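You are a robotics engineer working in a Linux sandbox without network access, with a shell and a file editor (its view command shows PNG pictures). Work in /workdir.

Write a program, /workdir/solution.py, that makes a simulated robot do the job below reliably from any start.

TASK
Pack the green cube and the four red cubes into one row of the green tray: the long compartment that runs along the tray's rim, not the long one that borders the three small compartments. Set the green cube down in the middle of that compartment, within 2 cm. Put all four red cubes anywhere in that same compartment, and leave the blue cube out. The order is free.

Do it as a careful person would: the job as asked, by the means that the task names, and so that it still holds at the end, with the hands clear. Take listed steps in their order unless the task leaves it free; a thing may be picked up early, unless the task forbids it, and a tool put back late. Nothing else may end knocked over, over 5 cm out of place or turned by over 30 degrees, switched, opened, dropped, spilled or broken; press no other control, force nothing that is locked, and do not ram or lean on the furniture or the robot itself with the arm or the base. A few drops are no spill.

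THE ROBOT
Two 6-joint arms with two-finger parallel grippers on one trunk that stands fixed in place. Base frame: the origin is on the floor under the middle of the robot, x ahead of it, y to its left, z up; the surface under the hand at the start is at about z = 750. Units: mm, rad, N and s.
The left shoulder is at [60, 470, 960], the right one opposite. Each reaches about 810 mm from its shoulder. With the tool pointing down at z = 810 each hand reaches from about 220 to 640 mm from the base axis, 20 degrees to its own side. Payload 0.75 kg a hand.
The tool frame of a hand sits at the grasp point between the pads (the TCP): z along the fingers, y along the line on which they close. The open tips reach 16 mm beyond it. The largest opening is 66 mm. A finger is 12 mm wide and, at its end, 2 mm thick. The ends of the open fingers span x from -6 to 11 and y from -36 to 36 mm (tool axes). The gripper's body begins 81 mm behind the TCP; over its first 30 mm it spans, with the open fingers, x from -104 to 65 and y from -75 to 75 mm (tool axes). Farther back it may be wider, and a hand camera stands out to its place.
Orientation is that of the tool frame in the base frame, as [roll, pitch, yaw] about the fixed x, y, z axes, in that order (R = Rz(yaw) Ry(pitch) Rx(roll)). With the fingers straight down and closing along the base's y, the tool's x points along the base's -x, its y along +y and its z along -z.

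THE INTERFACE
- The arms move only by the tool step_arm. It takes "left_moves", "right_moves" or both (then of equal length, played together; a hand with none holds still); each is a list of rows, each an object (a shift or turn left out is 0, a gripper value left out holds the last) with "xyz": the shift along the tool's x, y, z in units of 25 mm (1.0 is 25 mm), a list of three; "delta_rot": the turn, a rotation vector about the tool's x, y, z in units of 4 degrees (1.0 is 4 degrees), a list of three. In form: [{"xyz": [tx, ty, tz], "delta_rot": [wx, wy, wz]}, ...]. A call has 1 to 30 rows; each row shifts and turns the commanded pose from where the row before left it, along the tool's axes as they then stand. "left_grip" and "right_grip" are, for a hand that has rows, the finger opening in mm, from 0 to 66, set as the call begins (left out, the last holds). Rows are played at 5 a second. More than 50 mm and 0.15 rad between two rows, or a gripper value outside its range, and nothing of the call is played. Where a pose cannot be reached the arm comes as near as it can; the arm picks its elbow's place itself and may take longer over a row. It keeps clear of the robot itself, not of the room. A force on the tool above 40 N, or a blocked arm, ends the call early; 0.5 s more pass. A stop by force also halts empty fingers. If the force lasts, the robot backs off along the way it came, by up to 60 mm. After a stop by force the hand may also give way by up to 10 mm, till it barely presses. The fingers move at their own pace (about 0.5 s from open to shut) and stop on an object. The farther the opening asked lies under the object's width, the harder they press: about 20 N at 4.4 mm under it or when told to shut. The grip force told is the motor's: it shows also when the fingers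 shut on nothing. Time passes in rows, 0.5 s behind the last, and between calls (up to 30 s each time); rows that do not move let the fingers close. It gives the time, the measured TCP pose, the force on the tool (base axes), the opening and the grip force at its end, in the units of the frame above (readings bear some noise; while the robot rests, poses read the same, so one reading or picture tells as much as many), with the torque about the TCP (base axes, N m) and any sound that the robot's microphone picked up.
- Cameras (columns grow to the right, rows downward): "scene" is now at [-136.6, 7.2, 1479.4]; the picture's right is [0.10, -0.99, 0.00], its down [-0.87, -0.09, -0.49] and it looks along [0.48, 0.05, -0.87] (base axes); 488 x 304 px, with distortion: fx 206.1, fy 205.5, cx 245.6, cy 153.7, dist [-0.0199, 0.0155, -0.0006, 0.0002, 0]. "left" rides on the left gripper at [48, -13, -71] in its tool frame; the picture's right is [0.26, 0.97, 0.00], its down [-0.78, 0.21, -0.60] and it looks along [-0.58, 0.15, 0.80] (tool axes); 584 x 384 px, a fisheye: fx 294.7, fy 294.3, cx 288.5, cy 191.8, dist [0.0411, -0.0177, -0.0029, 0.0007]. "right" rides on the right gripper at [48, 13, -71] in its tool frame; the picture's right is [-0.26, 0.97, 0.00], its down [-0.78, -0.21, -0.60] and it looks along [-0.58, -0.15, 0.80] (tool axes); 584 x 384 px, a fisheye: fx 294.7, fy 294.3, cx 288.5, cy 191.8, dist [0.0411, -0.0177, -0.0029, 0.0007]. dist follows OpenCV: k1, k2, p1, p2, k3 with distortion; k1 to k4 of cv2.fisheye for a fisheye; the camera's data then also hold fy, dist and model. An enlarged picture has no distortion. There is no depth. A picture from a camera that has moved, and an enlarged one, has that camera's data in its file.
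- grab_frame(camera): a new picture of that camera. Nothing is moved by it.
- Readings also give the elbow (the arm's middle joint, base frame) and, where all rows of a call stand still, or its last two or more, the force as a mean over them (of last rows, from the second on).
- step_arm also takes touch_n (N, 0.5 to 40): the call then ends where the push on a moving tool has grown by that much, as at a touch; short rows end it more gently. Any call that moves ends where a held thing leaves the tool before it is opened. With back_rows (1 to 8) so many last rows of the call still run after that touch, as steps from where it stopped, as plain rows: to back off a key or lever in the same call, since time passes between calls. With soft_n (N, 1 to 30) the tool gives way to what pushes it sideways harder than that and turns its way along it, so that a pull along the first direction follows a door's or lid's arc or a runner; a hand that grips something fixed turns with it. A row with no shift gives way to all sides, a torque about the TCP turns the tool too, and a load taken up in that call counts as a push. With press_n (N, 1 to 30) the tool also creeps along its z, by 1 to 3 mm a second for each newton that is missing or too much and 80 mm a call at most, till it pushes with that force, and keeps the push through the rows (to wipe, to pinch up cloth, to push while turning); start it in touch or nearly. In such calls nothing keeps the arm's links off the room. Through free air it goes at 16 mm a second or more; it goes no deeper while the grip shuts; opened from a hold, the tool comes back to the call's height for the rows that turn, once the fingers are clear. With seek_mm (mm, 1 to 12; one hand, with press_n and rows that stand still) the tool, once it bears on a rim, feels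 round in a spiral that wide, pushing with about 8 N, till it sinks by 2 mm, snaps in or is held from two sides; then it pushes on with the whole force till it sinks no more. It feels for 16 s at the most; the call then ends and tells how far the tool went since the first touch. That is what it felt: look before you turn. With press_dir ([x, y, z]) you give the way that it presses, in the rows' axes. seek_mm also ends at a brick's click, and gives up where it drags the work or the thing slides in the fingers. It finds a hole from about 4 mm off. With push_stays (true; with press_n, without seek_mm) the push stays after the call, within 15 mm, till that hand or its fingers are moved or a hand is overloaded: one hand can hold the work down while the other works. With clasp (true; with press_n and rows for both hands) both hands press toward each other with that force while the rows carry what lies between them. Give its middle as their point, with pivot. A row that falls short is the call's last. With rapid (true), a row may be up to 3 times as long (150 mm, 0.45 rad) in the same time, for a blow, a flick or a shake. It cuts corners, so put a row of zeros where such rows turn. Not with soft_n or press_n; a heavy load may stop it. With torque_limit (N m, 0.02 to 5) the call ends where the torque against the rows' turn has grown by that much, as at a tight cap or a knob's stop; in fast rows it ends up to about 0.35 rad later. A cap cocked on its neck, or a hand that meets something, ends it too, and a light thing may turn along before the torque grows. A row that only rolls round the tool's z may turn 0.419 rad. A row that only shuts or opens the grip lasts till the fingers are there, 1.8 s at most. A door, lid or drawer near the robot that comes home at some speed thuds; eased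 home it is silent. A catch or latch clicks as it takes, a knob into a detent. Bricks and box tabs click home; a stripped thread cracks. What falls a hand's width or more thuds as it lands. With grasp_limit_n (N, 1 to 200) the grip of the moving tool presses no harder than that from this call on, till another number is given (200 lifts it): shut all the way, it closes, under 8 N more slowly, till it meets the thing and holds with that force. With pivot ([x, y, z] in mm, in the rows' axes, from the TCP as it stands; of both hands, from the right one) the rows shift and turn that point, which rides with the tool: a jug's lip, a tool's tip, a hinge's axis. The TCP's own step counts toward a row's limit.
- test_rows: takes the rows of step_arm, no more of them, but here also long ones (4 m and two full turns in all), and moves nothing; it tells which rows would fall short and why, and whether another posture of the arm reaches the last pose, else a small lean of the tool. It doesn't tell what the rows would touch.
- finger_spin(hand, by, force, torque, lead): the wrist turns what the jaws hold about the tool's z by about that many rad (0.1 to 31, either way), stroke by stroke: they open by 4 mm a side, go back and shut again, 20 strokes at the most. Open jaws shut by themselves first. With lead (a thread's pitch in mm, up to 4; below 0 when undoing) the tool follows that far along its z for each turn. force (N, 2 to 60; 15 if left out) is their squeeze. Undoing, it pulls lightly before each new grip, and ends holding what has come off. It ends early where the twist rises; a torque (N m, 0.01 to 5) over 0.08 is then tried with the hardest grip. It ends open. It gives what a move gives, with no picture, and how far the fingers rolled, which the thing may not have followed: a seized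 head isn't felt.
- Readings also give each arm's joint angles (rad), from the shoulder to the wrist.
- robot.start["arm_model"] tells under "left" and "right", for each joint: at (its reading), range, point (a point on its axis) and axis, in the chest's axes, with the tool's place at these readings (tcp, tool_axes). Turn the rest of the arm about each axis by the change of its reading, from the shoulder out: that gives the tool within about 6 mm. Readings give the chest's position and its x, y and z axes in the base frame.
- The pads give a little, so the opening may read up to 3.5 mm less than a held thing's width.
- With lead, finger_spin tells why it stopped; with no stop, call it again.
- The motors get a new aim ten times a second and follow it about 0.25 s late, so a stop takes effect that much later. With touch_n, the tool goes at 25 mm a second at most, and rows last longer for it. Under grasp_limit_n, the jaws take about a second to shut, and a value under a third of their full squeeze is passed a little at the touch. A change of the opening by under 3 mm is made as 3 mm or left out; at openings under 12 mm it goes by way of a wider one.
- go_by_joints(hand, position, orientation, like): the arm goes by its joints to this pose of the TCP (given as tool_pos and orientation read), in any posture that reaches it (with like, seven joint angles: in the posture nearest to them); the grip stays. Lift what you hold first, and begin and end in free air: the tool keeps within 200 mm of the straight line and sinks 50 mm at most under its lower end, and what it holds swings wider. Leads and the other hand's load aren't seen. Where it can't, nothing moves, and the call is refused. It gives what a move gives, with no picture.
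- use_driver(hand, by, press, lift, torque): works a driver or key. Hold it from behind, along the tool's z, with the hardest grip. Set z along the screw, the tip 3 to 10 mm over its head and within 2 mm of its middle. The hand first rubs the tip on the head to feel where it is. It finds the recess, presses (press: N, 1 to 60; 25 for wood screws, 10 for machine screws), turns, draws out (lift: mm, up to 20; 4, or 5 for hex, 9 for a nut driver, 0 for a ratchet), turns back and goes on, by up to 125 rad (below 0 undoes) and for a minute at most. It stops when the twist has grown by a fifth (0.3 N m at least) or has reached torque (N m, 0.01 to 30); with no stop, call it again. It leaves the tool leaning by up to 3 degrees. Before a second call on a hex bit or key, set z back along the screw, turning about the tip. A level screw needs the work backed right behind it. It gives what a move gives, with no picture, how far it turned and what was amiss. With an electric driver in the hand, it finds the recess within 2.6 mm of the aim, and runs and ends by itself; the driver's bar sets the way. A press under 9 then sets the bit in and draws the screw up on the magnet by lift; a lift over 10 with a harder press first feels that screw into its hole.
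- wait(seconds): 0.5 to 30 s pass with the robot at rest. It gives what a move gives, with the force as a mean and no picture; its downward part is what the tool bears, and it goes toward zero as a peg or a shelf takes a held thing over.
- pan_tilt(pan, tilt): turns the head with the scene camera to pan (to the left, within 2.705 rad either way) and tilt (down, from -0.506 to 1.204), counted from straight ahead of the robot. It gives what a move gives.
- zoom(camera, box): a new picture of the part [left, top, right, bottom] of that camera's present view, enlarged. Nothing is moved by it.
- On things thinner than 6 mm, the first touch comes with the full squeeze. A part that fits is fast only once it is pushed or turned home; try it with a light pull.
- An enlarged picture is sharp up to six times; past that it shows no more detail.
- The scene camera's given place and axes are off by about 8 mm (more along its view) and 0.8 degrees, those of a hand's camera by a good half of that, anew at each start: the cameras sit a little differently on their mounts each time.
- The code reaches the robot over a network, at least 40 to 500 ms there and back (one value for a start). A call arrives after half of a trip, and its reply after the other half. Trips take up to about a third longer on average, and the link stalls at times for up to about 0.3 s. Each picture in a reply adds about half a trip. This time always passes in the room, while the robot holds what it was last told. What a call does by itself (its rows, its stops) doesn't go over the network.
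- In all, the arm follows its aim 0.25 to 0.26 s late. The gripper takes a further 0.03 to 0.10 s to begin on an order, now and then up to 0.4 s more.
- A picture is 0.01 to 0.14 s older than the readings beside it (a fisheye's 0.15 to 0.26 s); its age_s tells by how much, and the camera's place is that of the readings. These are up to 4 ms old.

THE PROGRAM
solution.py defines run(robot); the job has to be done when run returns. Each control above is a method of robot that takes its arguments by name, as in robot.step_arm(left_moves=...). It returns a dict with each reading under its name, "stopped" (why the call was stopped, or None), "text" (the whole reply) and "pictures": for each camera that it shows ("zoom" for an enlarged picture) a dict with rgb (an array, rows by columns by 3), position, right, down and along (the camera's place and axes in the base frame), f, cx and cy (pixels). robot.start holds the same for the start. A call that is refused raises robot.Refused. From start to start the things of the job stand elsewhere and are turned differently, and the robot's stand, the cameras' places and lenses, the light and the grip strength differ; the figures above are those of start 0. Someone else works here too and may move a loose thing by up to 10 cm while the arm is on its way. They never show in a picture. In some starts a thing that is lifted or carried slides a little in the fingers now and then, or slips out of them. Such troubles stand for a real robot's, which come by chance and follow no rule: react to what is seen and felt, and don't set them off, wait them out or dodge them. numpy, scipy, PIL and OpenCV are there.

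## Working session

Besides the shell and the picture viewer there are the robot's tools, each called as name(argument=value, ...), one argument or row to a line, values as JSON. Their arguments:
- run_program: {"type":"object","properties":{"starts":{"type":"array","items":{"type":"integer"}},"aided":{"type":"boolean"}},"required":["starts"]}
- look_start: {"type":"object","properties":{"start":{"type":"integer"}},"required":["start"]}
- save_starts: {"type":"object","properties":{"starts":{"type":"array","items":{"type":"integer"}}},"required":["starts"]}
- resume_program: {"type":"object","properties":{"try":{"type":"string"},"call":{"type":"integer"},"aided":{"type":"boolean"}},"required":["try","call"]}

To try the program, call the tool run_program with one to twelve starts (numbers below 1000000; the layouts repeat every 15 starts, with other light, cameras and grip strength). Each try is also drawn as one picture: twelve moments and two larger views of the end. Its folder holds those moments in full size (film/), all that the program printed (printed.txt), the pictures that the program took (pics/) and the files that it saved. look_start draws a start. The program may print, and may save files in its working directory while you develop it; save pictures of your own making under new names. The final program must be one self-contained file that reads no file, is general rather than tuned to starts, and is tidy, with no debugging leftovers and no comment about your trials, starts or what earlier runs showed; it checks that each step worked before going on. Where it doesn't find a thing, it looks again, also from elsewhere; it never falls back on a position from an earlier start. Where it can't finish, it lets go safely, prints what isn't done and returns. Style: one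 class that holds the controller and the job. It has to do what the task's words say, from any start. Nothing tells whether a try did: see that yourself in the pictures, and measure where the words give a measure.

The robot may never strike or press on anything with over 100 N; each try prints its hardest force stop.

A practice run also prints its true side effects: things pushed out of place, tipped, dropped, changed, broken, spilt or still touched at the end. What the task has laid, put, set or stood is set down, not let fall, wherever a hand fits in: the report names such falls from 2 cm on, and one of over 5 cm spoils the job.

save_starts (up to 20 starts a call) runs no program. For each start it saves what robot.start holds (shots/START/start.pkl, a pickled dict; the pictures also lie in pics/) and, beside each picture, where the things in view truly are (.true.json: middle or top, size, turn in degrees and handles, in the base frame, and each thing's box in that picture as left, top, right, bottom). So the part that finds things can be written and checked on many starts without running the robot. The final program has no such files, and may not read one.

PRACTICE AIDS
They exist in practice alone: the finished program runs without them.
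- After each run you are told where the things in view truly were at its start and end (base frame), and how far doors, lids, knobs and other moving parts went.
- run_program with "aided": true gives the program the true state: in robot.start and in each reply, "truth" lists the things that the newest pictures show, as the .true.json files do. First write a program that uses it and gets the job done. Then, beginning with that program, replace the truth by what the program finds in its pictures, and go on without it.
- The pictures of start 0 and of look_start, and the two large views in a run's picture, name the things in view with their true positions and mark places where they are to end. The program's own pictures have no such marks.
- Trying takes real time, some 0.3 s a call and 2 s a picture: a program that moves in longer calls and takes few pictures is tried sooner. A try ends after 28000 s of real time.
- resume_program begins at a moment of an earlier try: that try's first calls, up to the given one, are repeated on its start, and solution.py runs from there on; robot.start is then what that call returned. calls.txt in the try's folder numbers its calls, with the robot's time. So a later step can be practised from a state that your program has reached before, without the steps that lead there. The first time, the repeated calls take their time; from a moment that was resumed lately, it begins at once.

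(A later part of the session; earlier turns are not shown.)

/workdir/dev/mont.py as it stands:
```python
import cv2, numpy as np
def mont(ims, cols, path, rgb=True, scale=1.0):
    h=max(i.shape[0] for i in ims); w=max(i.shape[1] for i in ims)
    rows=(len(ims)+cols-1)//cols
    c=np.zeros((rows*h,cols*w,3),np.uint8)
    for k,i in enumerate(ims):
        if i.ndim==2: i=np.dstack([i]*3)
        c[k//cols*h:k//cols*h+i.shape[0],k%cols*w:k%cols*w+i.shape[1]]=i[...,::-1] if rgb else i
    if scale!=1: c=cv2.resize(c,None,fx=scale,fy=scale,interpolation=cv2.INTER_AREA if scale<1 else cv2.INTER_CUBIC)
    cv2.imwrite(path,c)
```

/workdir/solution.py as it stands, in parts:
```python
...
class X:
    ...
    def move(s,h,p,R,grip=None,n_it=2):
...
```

```bash
cd /workdir/dev; cat > core.py <<'EOF'
"""Packs the green cube and the four red cubes into the tray's long outer compartment.

The head camera maps the tray and the cubes. Before each grasp and each release, the hand's
camera fits the edges of that map to its picture, which tells where the hand truly is.
A cube that no single hand can bring to its place is first set down where the other hand,
or another grasp, takes it over. Lengths are in mm, angles in rad, poses are 4 x 4 matrices.
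"""
import itertools
from types import SimpleNamespace as Record

import cv2
import numpy as np
from scipy import linalg, ndimage
from scipy.spatial.transform import Rotation

DEGREE = np.pi / 180

# The table and the things on it. The tray's x runs along its long compartments.
TABLE = 750.0
HALF = 15.0
COUNTS = {"green": 1, "red": 4, "blue": 1}
TRAY_FLOOR = 4.0
ROW_Y = 76.5
RED_SLOTS = (-107.0, -54.0, 54.0, 107.0)
TRAY_WALLS = np.array([  # middle x, y and half length, half width, half height
    [0, 114.5, 150, 5.5, 17.5], [0, -114.5, 150, 5.5, 17.5],
    [144.5, 0, 5.5, 120, 17.5], [-144.5, 0, 5.5, 120, 17.5],
    [0, 42.5, 142, 2, 16.5], [0, -35, 142, 2, 16.5],
    [47, -73, 2, 38, 16.5], [-47, -73, 2, 38, 16.5]])

# The robot: its mounting plate, the table area that it looks at, and its working heights.
PLATE_MIDDLE, PLATE_HALF = (0.0, 0.0, 790.0), (182.0, 620.0, 45.0)
NEAR_AREA = ((170, 800), (-450, 620))
WIDE_AREA = ((150, 850), (-800, 800))
SIDES = {"left": 1, "right": -1}
OPEN, FINGER_TIP = 66.0, 16.0
HIGH, CARRY, LOW = 95.0, 68.0, 40.0
MOVING_JOINTS = (0, 1, 3, 4, 5, 6)

# Kinds of edge in a picture.
CONTOUR, CREASE, RIDGE = range(3)


# ---------------------------------------------------------------------------- geometry

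def turn(vector):
    return cv2.Rodrigues(np.asarray(vector, float))[0]


def turn_vector(matrix):
    return Rotation.from_matrix(matrix).as_rotvec()


def make_pose(position, rotation=np.eye(3)):
    pose = np.eye(4)
    pose[:3, :3], pose[:3, 3] = rotation, position
    return pose


def upright(x, y, z, yaw):
    return make_pose((x, y, z), turn((0, 0, yaw)))


def raised(pose, height):
    return make_pose((0, 0, height)) @ pose


def transform(pose, points):
    return points @ pose[:3, :3].T + pose[:3, 3]


def to_local(pose, points):
    return (points - pose[:3, 3]) @ pose[:3, :3]


def nudge(pose, change, pivot):
    """The pose shifted by change[:3] and turned by change[3:] about the pivot."""
    rotation = turn(change[3:])
    return make_pose(pivot + change[:3] - rotation @ pivot, rotation) @ pose


def heading(pose):
    """The yaw of a pose whose y axis lies about level."""
    return np.arctan2(-pose[0, 1], pose[1, 1])


def wrap(angle):
    return (angle + np.pi) % (2 * np.pi) - np.pi


def tool_rotation(yaw, lean=0.0):
    """Fingers down, the camera looking toward yaw, the tips leaning that way."""
    return turn((0, 0, yaw)) @ np.diag([-1.0, 1.0, -1.0]) @ turn((0, -lean, 0))


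def boxes_of(things):
    """The things' solid parts, as poses and half sizes."""
    boxes = []
    for thing in things:
        if thing.kind == "tray":
            boxes += [(thing.pose @ make_pose((x, y, h)), (a, b, h)) for x, y, a, b, h in TRAY_WALLS]
        elif thing.kind == "plate":
            boxes.append((thing.pose, PLATE_HALF))
        else:
            boxes.append((thing.pose, (HALF,) * 3))
    return (np.array([pose for pose, _ in boxes]).reshape(-1, 4, 4),
            np.array([half for _, half in boxes]).reshape(-1, 1, 3))


def clearance(points, boxes):
    """The least distance from the points to the boxes; below zero inside one."""
    poses, halves = boxes
    beyond = np.abs((points - poses[:, None, :3, 3]) @ poses[:, :3, :3]) - halves
    return (np.linalg.norm(np.maximum(beyond, 0), axis=2) + np.minimum(beyond.max(2), 0)).min()


def rays_hit(eye, points, boxes, grow=0.0, length=1.0):
    """Which rays from the eye meet a box, up to a multiple of the way to their point."""
    poses, halves = boxes
    start = (eye - poses[:, None, :3, 3]) @ poses[:, :3, :3]
    way = (points - eye) @ poses[:, :3, :3] + 1e-9
    low, high = (-halves - grow - start) / way, (halves + grow - start) / way
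    enter, leave = np.minimum(low, high).max(2), np.maximum(low, high).min(2)
    return ((enter < leave) & (leave > 0) & (enter < length)).any(0)


def finger_points(opening):
    """Points on the two wedge-shaped fingers, in the tool frame."""
    points = []
    for back, side in itertools.product((0, 4, 8, 12, 16, 20, 25, 32, 45, 65, 85), (-1, 1)):
        front = 5 + 0.2 * back + (8 if back > 30 else 0)
        for x, y in itertools.product(np.linspace(-5 - 0.36 * back, front, 4), (0.1 * back, 2 + 0.46 * back)):
            points.append((x, side * (opening / 2 + y), FINGER_TIP - back))
    return np.array(points)


FINGERS = {opening: finger_points(opening) for opening in (OPEN, 56.0, 48.0, 43.0, 38.0, 34.0)}
HAND_BODY = np.array(
    [(x, y, -81) for x in (-104, 65) for y in range(-75, 76, 10)]
    + [(x, y, -81) for x in range(-90, 60, 15) for y in (-75, 75)]
    + list(itertools.product((-104, 65), (-75, 0, 75), (-111,)))
    + list(itertools.product((40, 58), (-24, -8, 8, 24), (-66,))), float)
CUBE_CORNERS = HALF * np.array(list(itertools.product((-1, 1), repeat=3)))
CUBE_SIDES = HALF * np.array([(x, y, 0) for x in np.linspace(-1, 1, 5) for y in np.linspace(-1, 1, 5)])


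# ---------------------------------------------------------------------------- pictures

def make_view(picture):
    left, _, right = np.linalg.svd(np.array([picture[key] for key in ("right", "down", "along")]).T)
    return Record(rgb=picture["rgb"], pose=make_pose(picture["position"], left @ right),
                  focal=np.array([picture["f"], picture.get("fy", picture["f"])]),
                  centre=np.array([picture["cx"], picture["cy"]]),
                  model=picture.get("model"), dist=picture.get("dist"))


def project(view, points, pose=None):
    x, y, z = to_local(view.pose if pose is None else pose, points).T
    if view.model == "fisheye":
        radius = np.hypot(x, y) + 1e-9
        angle = np.minimum(np.arctan2(radius, z), 1.7)
        scale = angle * np.polyval([*view.dist[3::-1], 1], angle ** 2) / radius
    else:
        scale = 1 / np.maximum(z, 1.0)
    return np.column_stack([x * scale, y * scale]) * view.focal + view.centre


def sample(image, pixels, outside=0.0):
    pixels = pixels.astype(np.float32)
    return cv2.remap(image, pixels[..., 0], pixels[..., 1], cv2.INTER_LINEAR,
                     borderMode=cv2.BORDER_CONSTANT, borderValue=outside)


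def top_view(views, area):
    """Views from one place, merged as seen straight down: 1 px is 1 mm at the cubes' tops."""
    (near, far), (right, left) = area
    eye, level = views[0].pose[:3, 3], TABLE + 2 * HALF
    x, y = np.meshgrid(np.arange(far, near, -1.0), np.arange(left, right, -1.0), indexing="ij")
    points = np.column_stack([x.ravel(), y.ravel(), np.full(x.size, level)])
    total, weights = np.zeros(x.shape + (3,), np.float32), np.full(x.shape, 1e-6, np.float32)
    for view in views:
        pixels = project(view, points).reshape(x.shape + (2,))
        inset = np.minimum(pixels, np.array(view.rgb.shape[1::-1]) - 1 - pixels).min(2)
        weight = np.clip(inset, 0, 20).astype(np.float32)
        total += sample(view.rgb, pixels) * weight[..., None]
        weights += weight
    down = make_pose(eye, [[0, -1, 0], [-1, 0, 0], [0, 0, -1]])
    return read_colours(Record(rgb=total / weights[..., None], pose=down, model=None,
                               focal=np.full(2, eye[2] - level),
                               centre=np.array([left - eye[1], far - eye[0]])))


def ramp(values, low, high):
    return np.clip((values - low) / (high - low), 0, 1).astype(np.float32)


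def read_colours(view):
    """Adds, for each kind of thing, where its colour shows and a signal that falls at its edge."""
    image = cv2.GaussianBlur(view.rgb.astype(np.float32), (0, 0), 0.8)
    pixels = image[::3, ::3].reshape(-1, 3)
    pale = pixels[(pixels[:, 1] > 70) & (np.abs(pixels[:, 0] - pixels[:, 1]) < 0.12 * pixels[:, 1])]
    white = np.median(pale, axis=0) if len(pale) > 200 else np.full(3, 170.0)
    red, green, blue = cv2.split((image / [white[0], white[1], white[1]]).astype(np.float32))
    brightest = np.maximum(np.maximum(red, green), blue)
    chroma = cv2.GaussianBlur(brightest - np.minimum(np.minimum(red, green), blue), (0, 0), 1.0)
    dark = ((brightest < 0.4) & (chroma < 0.03 + 0.2 * brightest)).astype(np.uint8)
    view.masked = cv2.morphologyEx(dark, cv2.MORPH_OPEN, np.ones((7, 7), np.uint8)).astype(np.float32)
    scale = brightest + 0.15
    view.shows = {
        "red": ramp((red - green - np.maximum(green - blue, 0)) / scale, 0.08, 0.2),
        "green": np.maximum(
            ramp(np.minimum(blue - red, 1.5 * (green - blue)) / scale, 0.07, 0.17),
            ramp(np.minimum(green - red, 3 * (blue - red)), 0.06, 0.16) * ramp(green, 0.95, 1.1)
            * ramp(green - blue, 0, 0.04)),
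        "blue": ramp(np.minimum(blue - red, 2 * (blue - green)) / scale, 0.22, 0.36),
        "tray": ramp(np.minimum(green - red, 1.5 * (green - blue)) / scale, 0.06, 0.14),
        "fingers": ramp(-green, -0.42, -0.28)}
    view.signal = {"red": red - green, "green": green + blue - 2 * red, "blue": blue - red,
                   "tray": green - red, "fingers": -green}
    view.shade = np.log(red + green + blue + 0.15)
    view.bare = (green > 0.5) & (np.abs(red - green) < 0.1) & (blue < green + 0.1)
    return view


def paint(view, corners, grow):
    """The pixels that the hull of these points covers, grown by some pixels."""
    area = np.zeros(view.masked.shape, np.uint8)
    hull = cv2.convexHull(np.round(project(view, corners)).astype(np.int32))
    cv2.fillConvexPoly(area, hull, 1)
    return cv2.dilate(area, np.ones((2 * grow + 1,) * 2, np.uint8)) > 0


# ---------------------------------------------------------------------------- edge models
# Each gives points, their tangents, their outward directions and their kinds of edge.

def cube_edges(eye):
    rows = []
    for axis, first, second in itertools.product(range(3), (-1, 1), (-1, 1)):
        along, a, b = np.roll(np.eye(3), -axis, axis=0) * [[1], [first], [second]]
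        faces_seen = int(eye @ a > HALF) + int(eye @ b > HALF)
        if faces_seen:
            rows += [((a + b) * (HALF - 0.3) + along * step, along, a + b,
                      CONTOUR if faces_seen == 1 else CREASE) for step in np.linspace(-12, 12, 7)]
    return rows


def tray_loop(length, width, radius, height):
    points, outward = [], []
    for quarter in range(4):
        rotation = turn((0, 0, quarter * np.pi / 2))
        a, b = (width, length) if quarter % 2 else (length, width)
        for y in np.linspace(radius - b, b - radius, 28):
            points.append(rotation @ (a, y, height))
            outward.append(rotation[:, 0])
        for angle in np.pi / 8 * np.arange(1, 4):
            normal = np.array([np.cos(angle), np.sin(angle), 0])
            points.append(rotation @ (np.array([a - radius, b - radius, height]) + radius * normal))
            outward.append(rotation @ normal)
    return np.array(points), np.array(outward)


TRAY_RIM, TRAY_OUTWARD = tray_loop(150, 120, 16.5, 34)
TRAY_FOOT, _ = tray_loop(141, 111, 12, 1)
TRAY_ALONG = np.cross((0, 0, 1), TRAY_OUTWARD)


def tray_edges(eye):
    wall_seen = ((eye - TRAY_RIM) * np.cross(TRAY_ALONG, TRAY_RIM - TRAY_FOOT)).sum(1) > 0
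    rows = [(foot, along, outward - (0, 0, 1), CONTOUR) if seen else (rim, along, outward + (0, 0, 1), CONTOUR)
            for rim, foot, along, outward, seen in zip(TRAY_RIM, TRAY_FOOT, TRAY_ALONG, TRAY_OUTWARD, wall_seen)]
    ridges = [((x, y, 32), (1, 0, 0)) for y in (42.5, -35) for x in range(-130, 131, 10)]
    ridges += [((x, y, 32), (0, 1, 0)) for x in (-47, 47) for y in range(-102, -44, 6)]
    return rows + [(point, along, (0, 0, 1), RIDGE) for point, along in ridges
                   if eye[2] - 32 > 0.35 * np.linalg.norm(eye - point)]


def finger_edges(_eye):
    """The contour of the open fingers near their tips."""
    rows = []
    for side in (-1, 1):
        inner = side * (OPEN / 2 - 0.1)
        for start, along, steps, outward in (
                ((-5, inner, FINGER_TIP), (1, 0, 0), np.linspace(2, 8, 6), (0, 0, 1)),
                ((-5, inner, FINGER_TIP), (-0.361, side * 0.102, -1), np.linspace(2, 36, 14), (-1, -side, 0)),
                ((5, inner + side * 1.9, FINGER_TIP), (0.193, side * 0.458, -1), np.linspace(2, 24, 14), (1, side, 0))):
            rows += [(np.add(start, np.multiply(along, step)), along, outward, CONTOUR) for step in steps]
    return rows


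def visible_edges(view, camera, things, poses, pivot):
    """The things' edge points in the picture, and how they shift as camera and things move."""
    eye, parts = camera[:3, 3], []
    placed = [Record(kind=thing.kind, pose=pose) for thing, pose in zip(things, poses)]
    for index, thing in enumerate(placed):
        model = {"tray": tray_edges, "fingers": finger_edges}.get(thing.kind, cube_edges)
        points, along, outward, kinds = map(np.array, zip(*model(to_local(thing.pose, eye))))
        points = transform(thing.pose, points)
        others = [other for other in placed if other is not thing]
        twins = [other for other in others if other.kind == thing.kind]
        kinds[rays_hit(eye, points, boxes_of(twins), 1.5, np.inf)] = CREASE
        keep = ~rays_hit(eye, points, boxes_of(others), 0.7, 0.985)
        parts.append([array[keep] for array in (points, along @ thing.pose[:3, :3].T, outward @ thing.pose[:3, :3].T,
                                                kinds, np.full(len(points), index))])
    points, along, outward, kinds, owners = map(np.concatenate, zip(*parts))
    pixels = project(view, points, camera)
    slope = np.stack([project(view, points + 0.1 * axis, camera) - pixels for axis in np.eye(3)], 2) / 0.1
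    normals = np.einsum("nij,nj->ni", slope, along)[:, ::-1] * (1, -1)
    normals /= np.linalg.norm(normals, axis=1, keepdims=True) + 1e-9
    normals[np.einsum("ni,nij,nj->n", normals, slope, outward) < 0] *= -1

    def shift_about(centres):
        return np.concatenate([slope, np.cross((points - centres)[:, None], slope)], 2)

    return Record(pixels=pixels, normals=normals, kinds=kinds, owners=owners,
                  colours=np.array([thing.kind for thing in things])[owners],
                  by_camera=-shift_about(pivot), by_thing=shift_about(np.array(poses)[owners, :3, 3]))


def measure_edges(view, edges, radius):
    """How far along its normal each edge lies in the picture, which were found, which are in sight."""
    steps, gap = np.arange(-radius - 4, radius + 4.1, 0.5), 7
    lines = edges.pixels[:, None] + edges.normals[:, None] * steps[:, None]
    masked = sample(view.masked, lines, 1.0) > 0.3
    masked[edges.colours == "fingers"] = False
    response = np.zeros(masked.shape)
    for colour in set(edges.colours):
        rows = (edges.colours == colour) & (edges.kinds == CONTOUR)
        if rows.any():
            shows = sample(view.shows[colour], lines[rows])
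            fall = -ndimage.gaussian_filter1d(sample(view.signal[colour], lines[rows]), 2, order=1)
            response[rows] = fall / 0.004 * (np.roll(shows, gap, 1) - np.roll(shows, -gap, 1) > 0.3)
    if radius <= 6:
        shade = sample(view.shade, lines)
        ridges, creases = edges.kinds == RIDGE, edges.kinds == CREASE
        response[ridges] = -ndimage.gaussian_filter1d(shade[ridges], 2.5, order=2) / 0.002
        if radius <= 3:
            response[creases] = np.abs(ndimage.gaussian_filter1d(shade[creases], 2, order=1)) / 0.008
    usable = ~(np.roll(masked, gap, 1) | np.roll(masked, -gap, 1)) & (np.abs(steps) <= radius)
    peaks = (response >= np.roll(response, 1, 1)) & (response >= np.roll(response, -1, 1)) & (response > 1)
    score = np.sqrt(np.maximum(response, 0)) * peaks * usable * (1 - 0.6 * (steps / radius) ** 2)
    rows, best = np.arange(len(score)), np.clip(score.argmax(1), 1, len(steps) - 2)
    before, at, after = (response[rows, best + k] for k in (-1, 0, 1))
    offsets = steps[best] + 0.25 * np.clip((after - before) / (2 * at - before - after + 1e-9), -1, 1)
    return offsets, score[rows, best] > 0, usable[:, len(steps) // 2]


def fit(view, things, spread, pivot, radii, start=np.zeros(6)):
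    """Moves the camera (covariance: spread) and the things (each within its slack) onto the picture's edges."""
    prior = linalg.block_diag(np.linalg.inv(spread), *[np.diag(thing.slack ** -2.0) for thing in things])
    change = np.concatenate([start, np.zeros(6 * len(things))])

    def posed():
        return [nudge(thing.pose, own, thing.pose[:3, 3]) for thing, own in zip(things, change[6:].reshape(-1, 6))]

    for radius in radii:
        edges = visible_edges(view, nudge(view.pose, change[:6], pivot), things, posed(), pivot)
        offsets, found, in_sight = measure_edges(view, edges, radius)
        jacobian = np.zeros((len(offsets), 1 + len(things), 6))
        jacobian[:, 0] = np.einsum("ni,nij->nj", edges.normals, edges.by_camera)
        jacobian[np.arange(len(offsets)), 1 + edges.owners] = np.einsum("ni,nij->nj", edges.normals, edges.by_thing)
        jacobian = jacobian.reshape(len(offsets), -1)
        trust = found * np.where(edges.kinds == CREASE, 0.4, 1.0) / (0.8 + 0.15 * radius) ** 2
        misfit = offsets
        for _ in range(5):
            weights = trust / (1 + (misfit / (0.6 * radius)) ** 2) ** 2
            information = jacobian.T @ (weights[:, None] * jacobian) + prior
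            step = np.linalg.solve(information, jacobian.T @ (weights * offsets) - prior @ change)
            misfit = offsets - jacobian @ step
        change = change + step
    matched = found & in_sight & (np.abs(misfit) < 1.6)
    contour = in_sight & (edges.kinds == CONTOUR)
    seen = np.bincount(edges.owners[contour], minlength=len(things))
    hits = np.bincount(edges.owners[contour & matched], minlength=len(things))
    return Record(camera=change[:6], spread=np.linalg.inv(information)[:6, :6], poses=posed(), seen=seen,
                  share=hits / np.maximum(seen, 1), ridges=int((matched & (edges.kinds == RIDGE)).sum()),
                  score=matched.sum() - 0.5 * (contour & ~matched).sum() - 0.5 * change @ prior @ change)


def likely_cameras(view, things, spread, pivot):
    """A few camera changes within the spread at which the things' colours end at their contours."""
    edges = visible_edges(view, view.pose, things, [thing.pose for thing in things], pivot)
    size = np.array(view.masked.shape[::-1])
    rows = np.flatnonzero((edges.kinds == CONTOUR) & (np.abs(edges.pixels - size / 2) < size / 2 + 50).all(1))
    if len(rows) < 10:
        return [np.zeros(6)]
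    rows = rows[::1 + len(rows) // 200]
    root = np.linalg.cholesky(spread)
    _, pixels_per_sigma, ways = np.linalg.svd((edges.by_camera[rows] @ root).reshape(-1, 6), full_matrices=False)
    counts = np.minimum(np.round(3 * pixels_per_sigma[:3] / np.sqrt(len(rows)) / 6), (22, 22, 5)).astype(int)
    sigmas = np.array(list(itertools.product(*[np.arange(-n, n + 1) * 3 / max(n, 1) for n in counts])))
    sigmas = sigmas[np.linalg.norm(sigmas, axis=1) <= 3.2]
    changes = sigmas @ ways[:3] @ root.T
    scores = -1.0 * (sigmas ** 2).sum(1)
    for colour in set(edges.colours[rows]):
        own = rows[edges.colours[rows] == colour]
        shows = cv2.GaussianBlur(view.shows[colour], (0, 0), 2.5)
        if colour != "fingers":
            shows[view.masked > 0] = np.nan
        pixels = edges.pixels[own] + np.einsum("nij,kj->kni", edges.by_camera[own], changes)
        inside, outside = (sample(shows, pixels + reach * edges.normals[own], np.nan) for reach in (-5, 5))
        scores += np.nansum(inside - outside - 0.25, axis=1)
    starts = []
    while len(starts) < 3 and np.isfinite(scores).any():
        starts.append(changes[scores.argmax()])
        shifts = np.einsum("nij,kj->kni", edges.by_camera[rows[::8]], changes - starts[-1])
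        scores[np.linalg.norm(shifts, axis=2).mean(1) < 20] = -np.inf
    return starts


def locate(view, things, spread, pivot):
    """The best fit of camera and things, searched over the camera's whole spread."""
    return max((fit(view, things, spread, pivot, (16, 12, 8, 6, 4, 3, 3), start)
                for start in likely_cameras(view, things, spread, pivot)), key=lambda result: result.score)


def on_table(kind, pose, shift, twist):
    """A thing that may lie this far off its pose, but only by sliding and turning on its support."""
    return Record(kind=kind, pose=pose, slack=np.array([shift, shift, 0.2, 0.002, 0.002, twist]))


FIXED = np.diag([1e-4] * 3 + [1e-10] * 3)


# ---------------------------------------------------------------------------- finding things

def top_point(view, pixel):
    """The x and y of a top view's pixel."""
    return view.pose[:2, 3] - (np.asarray(pixel) - view.centre)[::-1]


def outline_kernel(size, half_sizes, yaw, sweep=(0, 0)):
    """A rectangle as a top view shows it, swept along a vector in x and y."""
    corners = np.array(list(itertools.product((-1, 1), repeat=2))) * half_sizes @ turn((0, 0, yaw))[:2, :2].T
    pixels = size // 2 - np.vstack([corners, corners + sweep])[:, ::-1]
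    kernel = np.zeros((size, size), np.uint8)
    cv2.fillConvexPoly(kernel, cv2.convexHull(np.round(pixels * 16).astype(np.int32)), 255, cv2.LINE_AA, 4)
    return kernel.astype(np.float32) / 255


def mean_under(image, kernel):
    return cv2.filter2D(image, -1, kernel / max(kernel.sum(), 1), borderType=cv2.BORDER_CONSTANT)


def find_tray(view, spread):
    """The fit of the tray to a top view, or None. The dividers tell which way round it lies."""
    green = np.where(view.masked > 0, 0.4, view.shows["tray"]).astype(np.float32)
    small = cv2.resize(green, None, fx=0.25, fy=0.25, interpolation=cv2.INTER_AREA)
    guesses = []
    for yaw in np.arange(0, 180, 4) * DEGREE:
        inner, outer = outline_kernel(111, (37, 30), yaw), outline_kernel(111, (42, 35), yaw)
        _, score, _, pixel = cv2.minMaxLoc(mean_under(small, inner) - 0.7 * mean_under(small, outer - inner))
        guesses.append((score, yaw, *top_point(view, np.multiply(pixel, 4) + 1.5)))
    _, yaw, x, y = max(guesses)
    fits = [fit(view, [on_table("tray", upright(x, y, TABLE, yaw + flip), 30, 0.2)], spread, view.pose[:3, 3],
                (20, 14, 10, 6, 4, 3, 3)) for flip in (0, np.pi)]
    worse, best = sorted(fits, key=lambda result: result.ridges)
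    sure = best.seen[0] > 50 and best.share[0] > 0.6 and best.ridges > worse.ridges + 10
    return best if sure else None


def support(tray, x, y):
    """The height of what a cube at x, y stands on."""
    local = to_local(tray.pose, np.array([x, y, TABLE]))
    return TABLE + (TRAY_FLOOR if abs(local[0]) < 145 and abs(local[1]) < 115 else 0)


def cube_guesses(view, colour, tray):
    """Places in a top view with this colour, an even square top and a cube's sides, best first."""
    shows, eye = view.shows[colour], view.pose[:3, 3]
    slopes = [np.hypot(cv2.Sobel(image, -1, 1, 0), cv2.Sobel(image, -1, 0, 1)) / 8
              for image in (view.shade, view.signal[colour])]
    edge = ramp(np.maximum(*slopes), 0.015, 0.06)
    labels, _ = ndimage.label(cv2.morphologyEx((shows > 0.5).astype(np.uint8), cv2.MORPH_CLOSE, np.ones((5, 5))))
    guesses = []
    for label, (rows, columns) in enumerate(ndimage.find_objects(labels), 1):
        if not 350 < (labels[rows, columns] == label).sum() < 3000 * COUNTS[colour]:
            continue
        corner = np.maximum([columns.start - 10, rows.start - 10], 0)
        crop = np.s_[corner[1]:rows.stop + 10, corner[0]:columns.stop + 10]
        middle = top_point(view, ((columns.start + columns.stop) / 2, (rows.start + rows.stop) / 2))
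        sweep = (eye[:2] - middle) * 2 * HALF / (eye[2] - TABLE)
        yaws, scores, wholes = np.arange(0, 90, 5) * DEGREE, [], []
        for yaw in yaws:
            core, inner, outer = (outline_kernel(131, (half, half), yaw) for half in (10, 13, 15.5))
            whole, around = (outline_kernel(131, (half, half), yaw, sweep) for half in (15.5, 19))
            top = mean_under(shows[crop], inner)
            scores.append(np.where(top > 0.7, top, -9) + 0.5 * mean_under(shows[crop], whole - outer)
                          - 0.4 * mean_under(shows[crop], around - whole)
                          + mean_under(edge[crop], outer - inner) - 1.2 * mean_under(edge[crop], core))
            wholes.append(whole)
        scores = np.array(scores)
        best, unexplained = scores.max(0), np.pad(shows[crop], 65)
        grid = np.mgrid[:best.shape[0], :best.shape[1]]
        while best.max() > 1.1:
            row, column = np.unravel_index(best.argmax(), best.shape)
            which, window = scores[:, row, column].argmax(), unexplained[row:row + 131, column:column + 131]
            new = (window * wholes[which]).sum() > 170
            if new:
                x, y = top_point(view, corner + (column, row))
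                floor = support(tray, x, y)
                x, y = eye[:2] + ((x, y) - eye[:2]) * (eye[2] - floor - 2 * HALF) / view.focal[0]
                guesses.append((best[row, column], upright(x, y, floor + HALF, yaws[which])))
                window *= 1 - cv2.dilate(wholes[which], np.ones((5, 5)))
            best[np.hypot(grid[0] - row, grid[1] - column) < (27 if new else 8)] = 0
    return [pose for _, pose in sorted(guesses, key=lambda guess: -guess[0])]


def find_cubes(view, tray, missing, known):
    """Up to so many more cubes of each colour in a top view, apart from the known ones."""
    cubes = []
    for colour, count in missing.items():
        poses = [pose for pose in (cube_guesses(view, colour, tray) if count else [])
                 if all(np.linalg.norm(pose[:2, 3] - cube.pose[:2, 3]) > 25 for cube in known)]
        cubes += [on_table(colour, pose, 3, 0.12) for pose in poses[:count]]
    result = fit(view, [tray] + cubes, FIXED, view.pose[:3, 3], (4, 3, 3))
    return [on_table(cube.kind, pose, 2.0, 0.08) for cube, pose in zip(cubes, result.poses[1:])]
EOF
cat > t_survey.py <<'EOF'
from core import *
import pickle,glob,time,sys,json
from mont import mont
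np.set_printoptions(suppress=True, precision=2, linewidth=160)
def truth(n):
    th={}
    for c in ['scene','left','right']:
        for t in json.load(open(f'../shots/{n%15}/pics/000_{c}.true.json'))['things']:
            if t['name'] in('cube','compartment tray'): th[tuple(t['centre'])]=t
    return list(th.values())
def draw(view,things,cam=None):
    im=np.clip(view.rgb,0,255).astype(np.uint8).copy()
    cam=view.pose if cam is None else cam
    e=visible_edges(view,cam,things,[t.pose for t in things],cam[:3,3]); o,f,s=measure_edges(view,e,3)
    for q,k,oo,ff,ss in zip(e.pixels,e.kinds,o,f,s):
        if np.abs(q).max()<3000: cv2.circle(im,tuple(np.round(q).astype(int)),1,(90,90,255) if not ss else ((255,255,0) if k==CONTOUR else (0,255,255)) if ff and abs(oo)<1.6 else (255,0,255),-1)
    return im
def survey(L):
    views=[make_view(l['pic']) for l in L if l['tag']=='tile']
    v=top_view(views,NEAR_AREA)
    r=find_tray(v,np.diag(np.r_[[8]*3,[.014]*3]**2))
    for w in views: w.pose=nudge(w.pose,r.camera,v.pose[:3,3])
    v=top_view(views,NEAR_AREA); r2=find_tray(v,FIXED)
    tray=on_table('tray',r2.poses[0],.7,.004)
    cubes=find_cubes(v,tray,COUNTS,[])
    return v,r,r2,tray,cubes
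if __name__=='__main__':
    ims=[]
    for d in sorted(glob.glob('../runs/005_*/log.pkl')):
        st,L=pickle.load(open(d,'rb')); n=int(d.split('start')[1].split('/')[0]); t0=time.time()
        v,r,r2,tray,cubes=survey(L)
        T=truth(n); tt=[t for t in T if t['name']!='cube'][0]; Tt=upright(*tt['centre'][:2],750,tt['yaw']*DEGREE)
        print(n,'%.1fs'%(time.time()-t0),r.camera[:3],r.camera[3:]/DEGREE,r2.share,r2.seen,r2.ridges,'tray err',tray.pose[:2,3]-Tt[:2,3],wrap(heading(tray.pose)-heading(Tt))/DEGREE)
        D=Tt@np.linalg.inv(tray.pose); out=[]
        for c in cubes:
            p=D@c.pose; t=min([t for t in T if t['name']=='cube'],key=lambda t:np.linalg.norm(p[:3,3]-t['centre']))
            out.append('%s %s %.0f'%(c.kind[0],np.round(p[:2,3]-t['centre'][:2],1),((heading(p)/DEGREE-t['yaw'])+45)%90-45))
        print('    ',out)
        ims.append(draw(v,[tray]+cubes)[60:,100:900])
    mont(ims[:6],3,'../pics/t.png',scale=.8)
EOF
python3 t_survey.py
```

```text
1 2.0s [-0.32 -0.49 11.11] [ 0.22  0.27 -0.04] [1.] [124] 74 tray err [13.04  3.38] 0.6637682061992002
     ['g [-0.8 -0. ] 2', 'r [-0.6 -0.3] -0', 'r [-0.6 -0.8] -2', 'r [-0.6 -0.8] -1', 'r [-0.7 -0.6] -2', 'b [ 0.3 -1.2] -3']
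11 1.8s [-0.28  0.08 11.17] [-0.27  0.35  0.02] [0.99] [124] 74 tray err [14.4  -2.59] -0.5516689549701397
     ['g [ 0.  -1.4] 1', 'r [ 1.4 -0.6] -0', 'r [ 1.1 -0.2] 1', 'r [ 1.6 -0.7] -2', 'r [ 1.1 -0. ] 2', 'b [2.  0.2] 0']
12 2.0s [ 1.32  0.89 -4.47] [-0.48  0.67  0.02] [1.] [120] 74 tray err [-4.05 -8.98] -0.2813018049003394
     ['g [-0.4 -0.2] -2', 'r [ 0.  -0.6] -1', 'r [ 0.1 -0.2] 1', 'r [ 0.1 -1.1] -1', 'r [ 0. -1.] -1', 'b [ 0.4 -1.2] -1']
14 2.0s [ 0.72  0.99 -2.58] [-0.6   0.27  0.05] [1.] [119] 74 tray err [-5.62 11.58] 0.8508730539563185
     ['g [-0.3 -1.3] -2', 'r [ 0.1 -1.4] 0', 'r [ 0.1 -0.9] 2', 'r [ 0.  -0.9] 1', 'r [ 0.1 -1. ] 1', 'b [ 0.3 -0.8] 2']
3 2.2s [0.08 0.41 6.  ] [-0.49  0.14  0.04] [0.92] [124] 74 tray err [ 3.32 -1.28] -0.5448835674346308
     ['g [ 2.2 -3.7] -1', 'r [ 3.3 -1.1] 1', 'r [ 2.8 -0.6] 2', 'r [ 3.8 -1.5] -0', 'r [ 2.4 -0.7] 2', 'b [3.3 0.6] 1']
4 2.1s [ 0.26 -0.1   1.64] [ 0.14  0.35 -0.04] [1.] [120] 74 tray err [2.82 2.84] -0.24118478776549335
     ['g [ 0.9 -0.9] 2', 'r [ 1.6 -0.8] -1', 'r [ 1.8 -0.7] -0', 'r [ 1.2 -0.3] 1', 'r [ 1.3 -0.1] 1', 'b [1.6 0.2] 1']
5 1.9s [-1.23  0.35  4.24] [-0.56 -0.72  0.11] [0.98] [99] 74 tray err [-11.24  12.61] 1.4800872170558321
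     ['g [-1.5  0.7] -3', 'r [-1.4 -0.5] -1', 'r [-1.3 -0.4] -1', 'r [-1.6 -0.9] -2', 'r [-1.2 -0. ] 2', 'b [-1.5 -1.2] -1']
7 1.9s [-1.32  0.95 -8.89] [-1.26 -1.39  0.15] [0.97] [124] 54 tray err [13.01 15.11] 1.180542991791128
     ['g [-3.9 -0.3] 1', 'r [-0.1 -0.8] 0', 'r [ 0.3 -1.8] -1', 'r [-0.3 -0. ] 1', 'r [ 0.7 -2.2] -1', 'b [150.4 -12.8] -0']
8 1.8s [-0.36 -0.88 -2.1 ] [ 0.74 -0.16 -0.06] [1.] [124] 74 tray err [-8.5  -5.08] -0.3596234833417332
     ['g [-0.9 -0.1] 2', 'r [-0.6 -0.5] -0', 'r [-0.7 -1. ] -2', 'r [-0.7 -0.9] -1', 'r [-0.8 -0.8] -1', 'b [-0.5 -1.3] -2']
```

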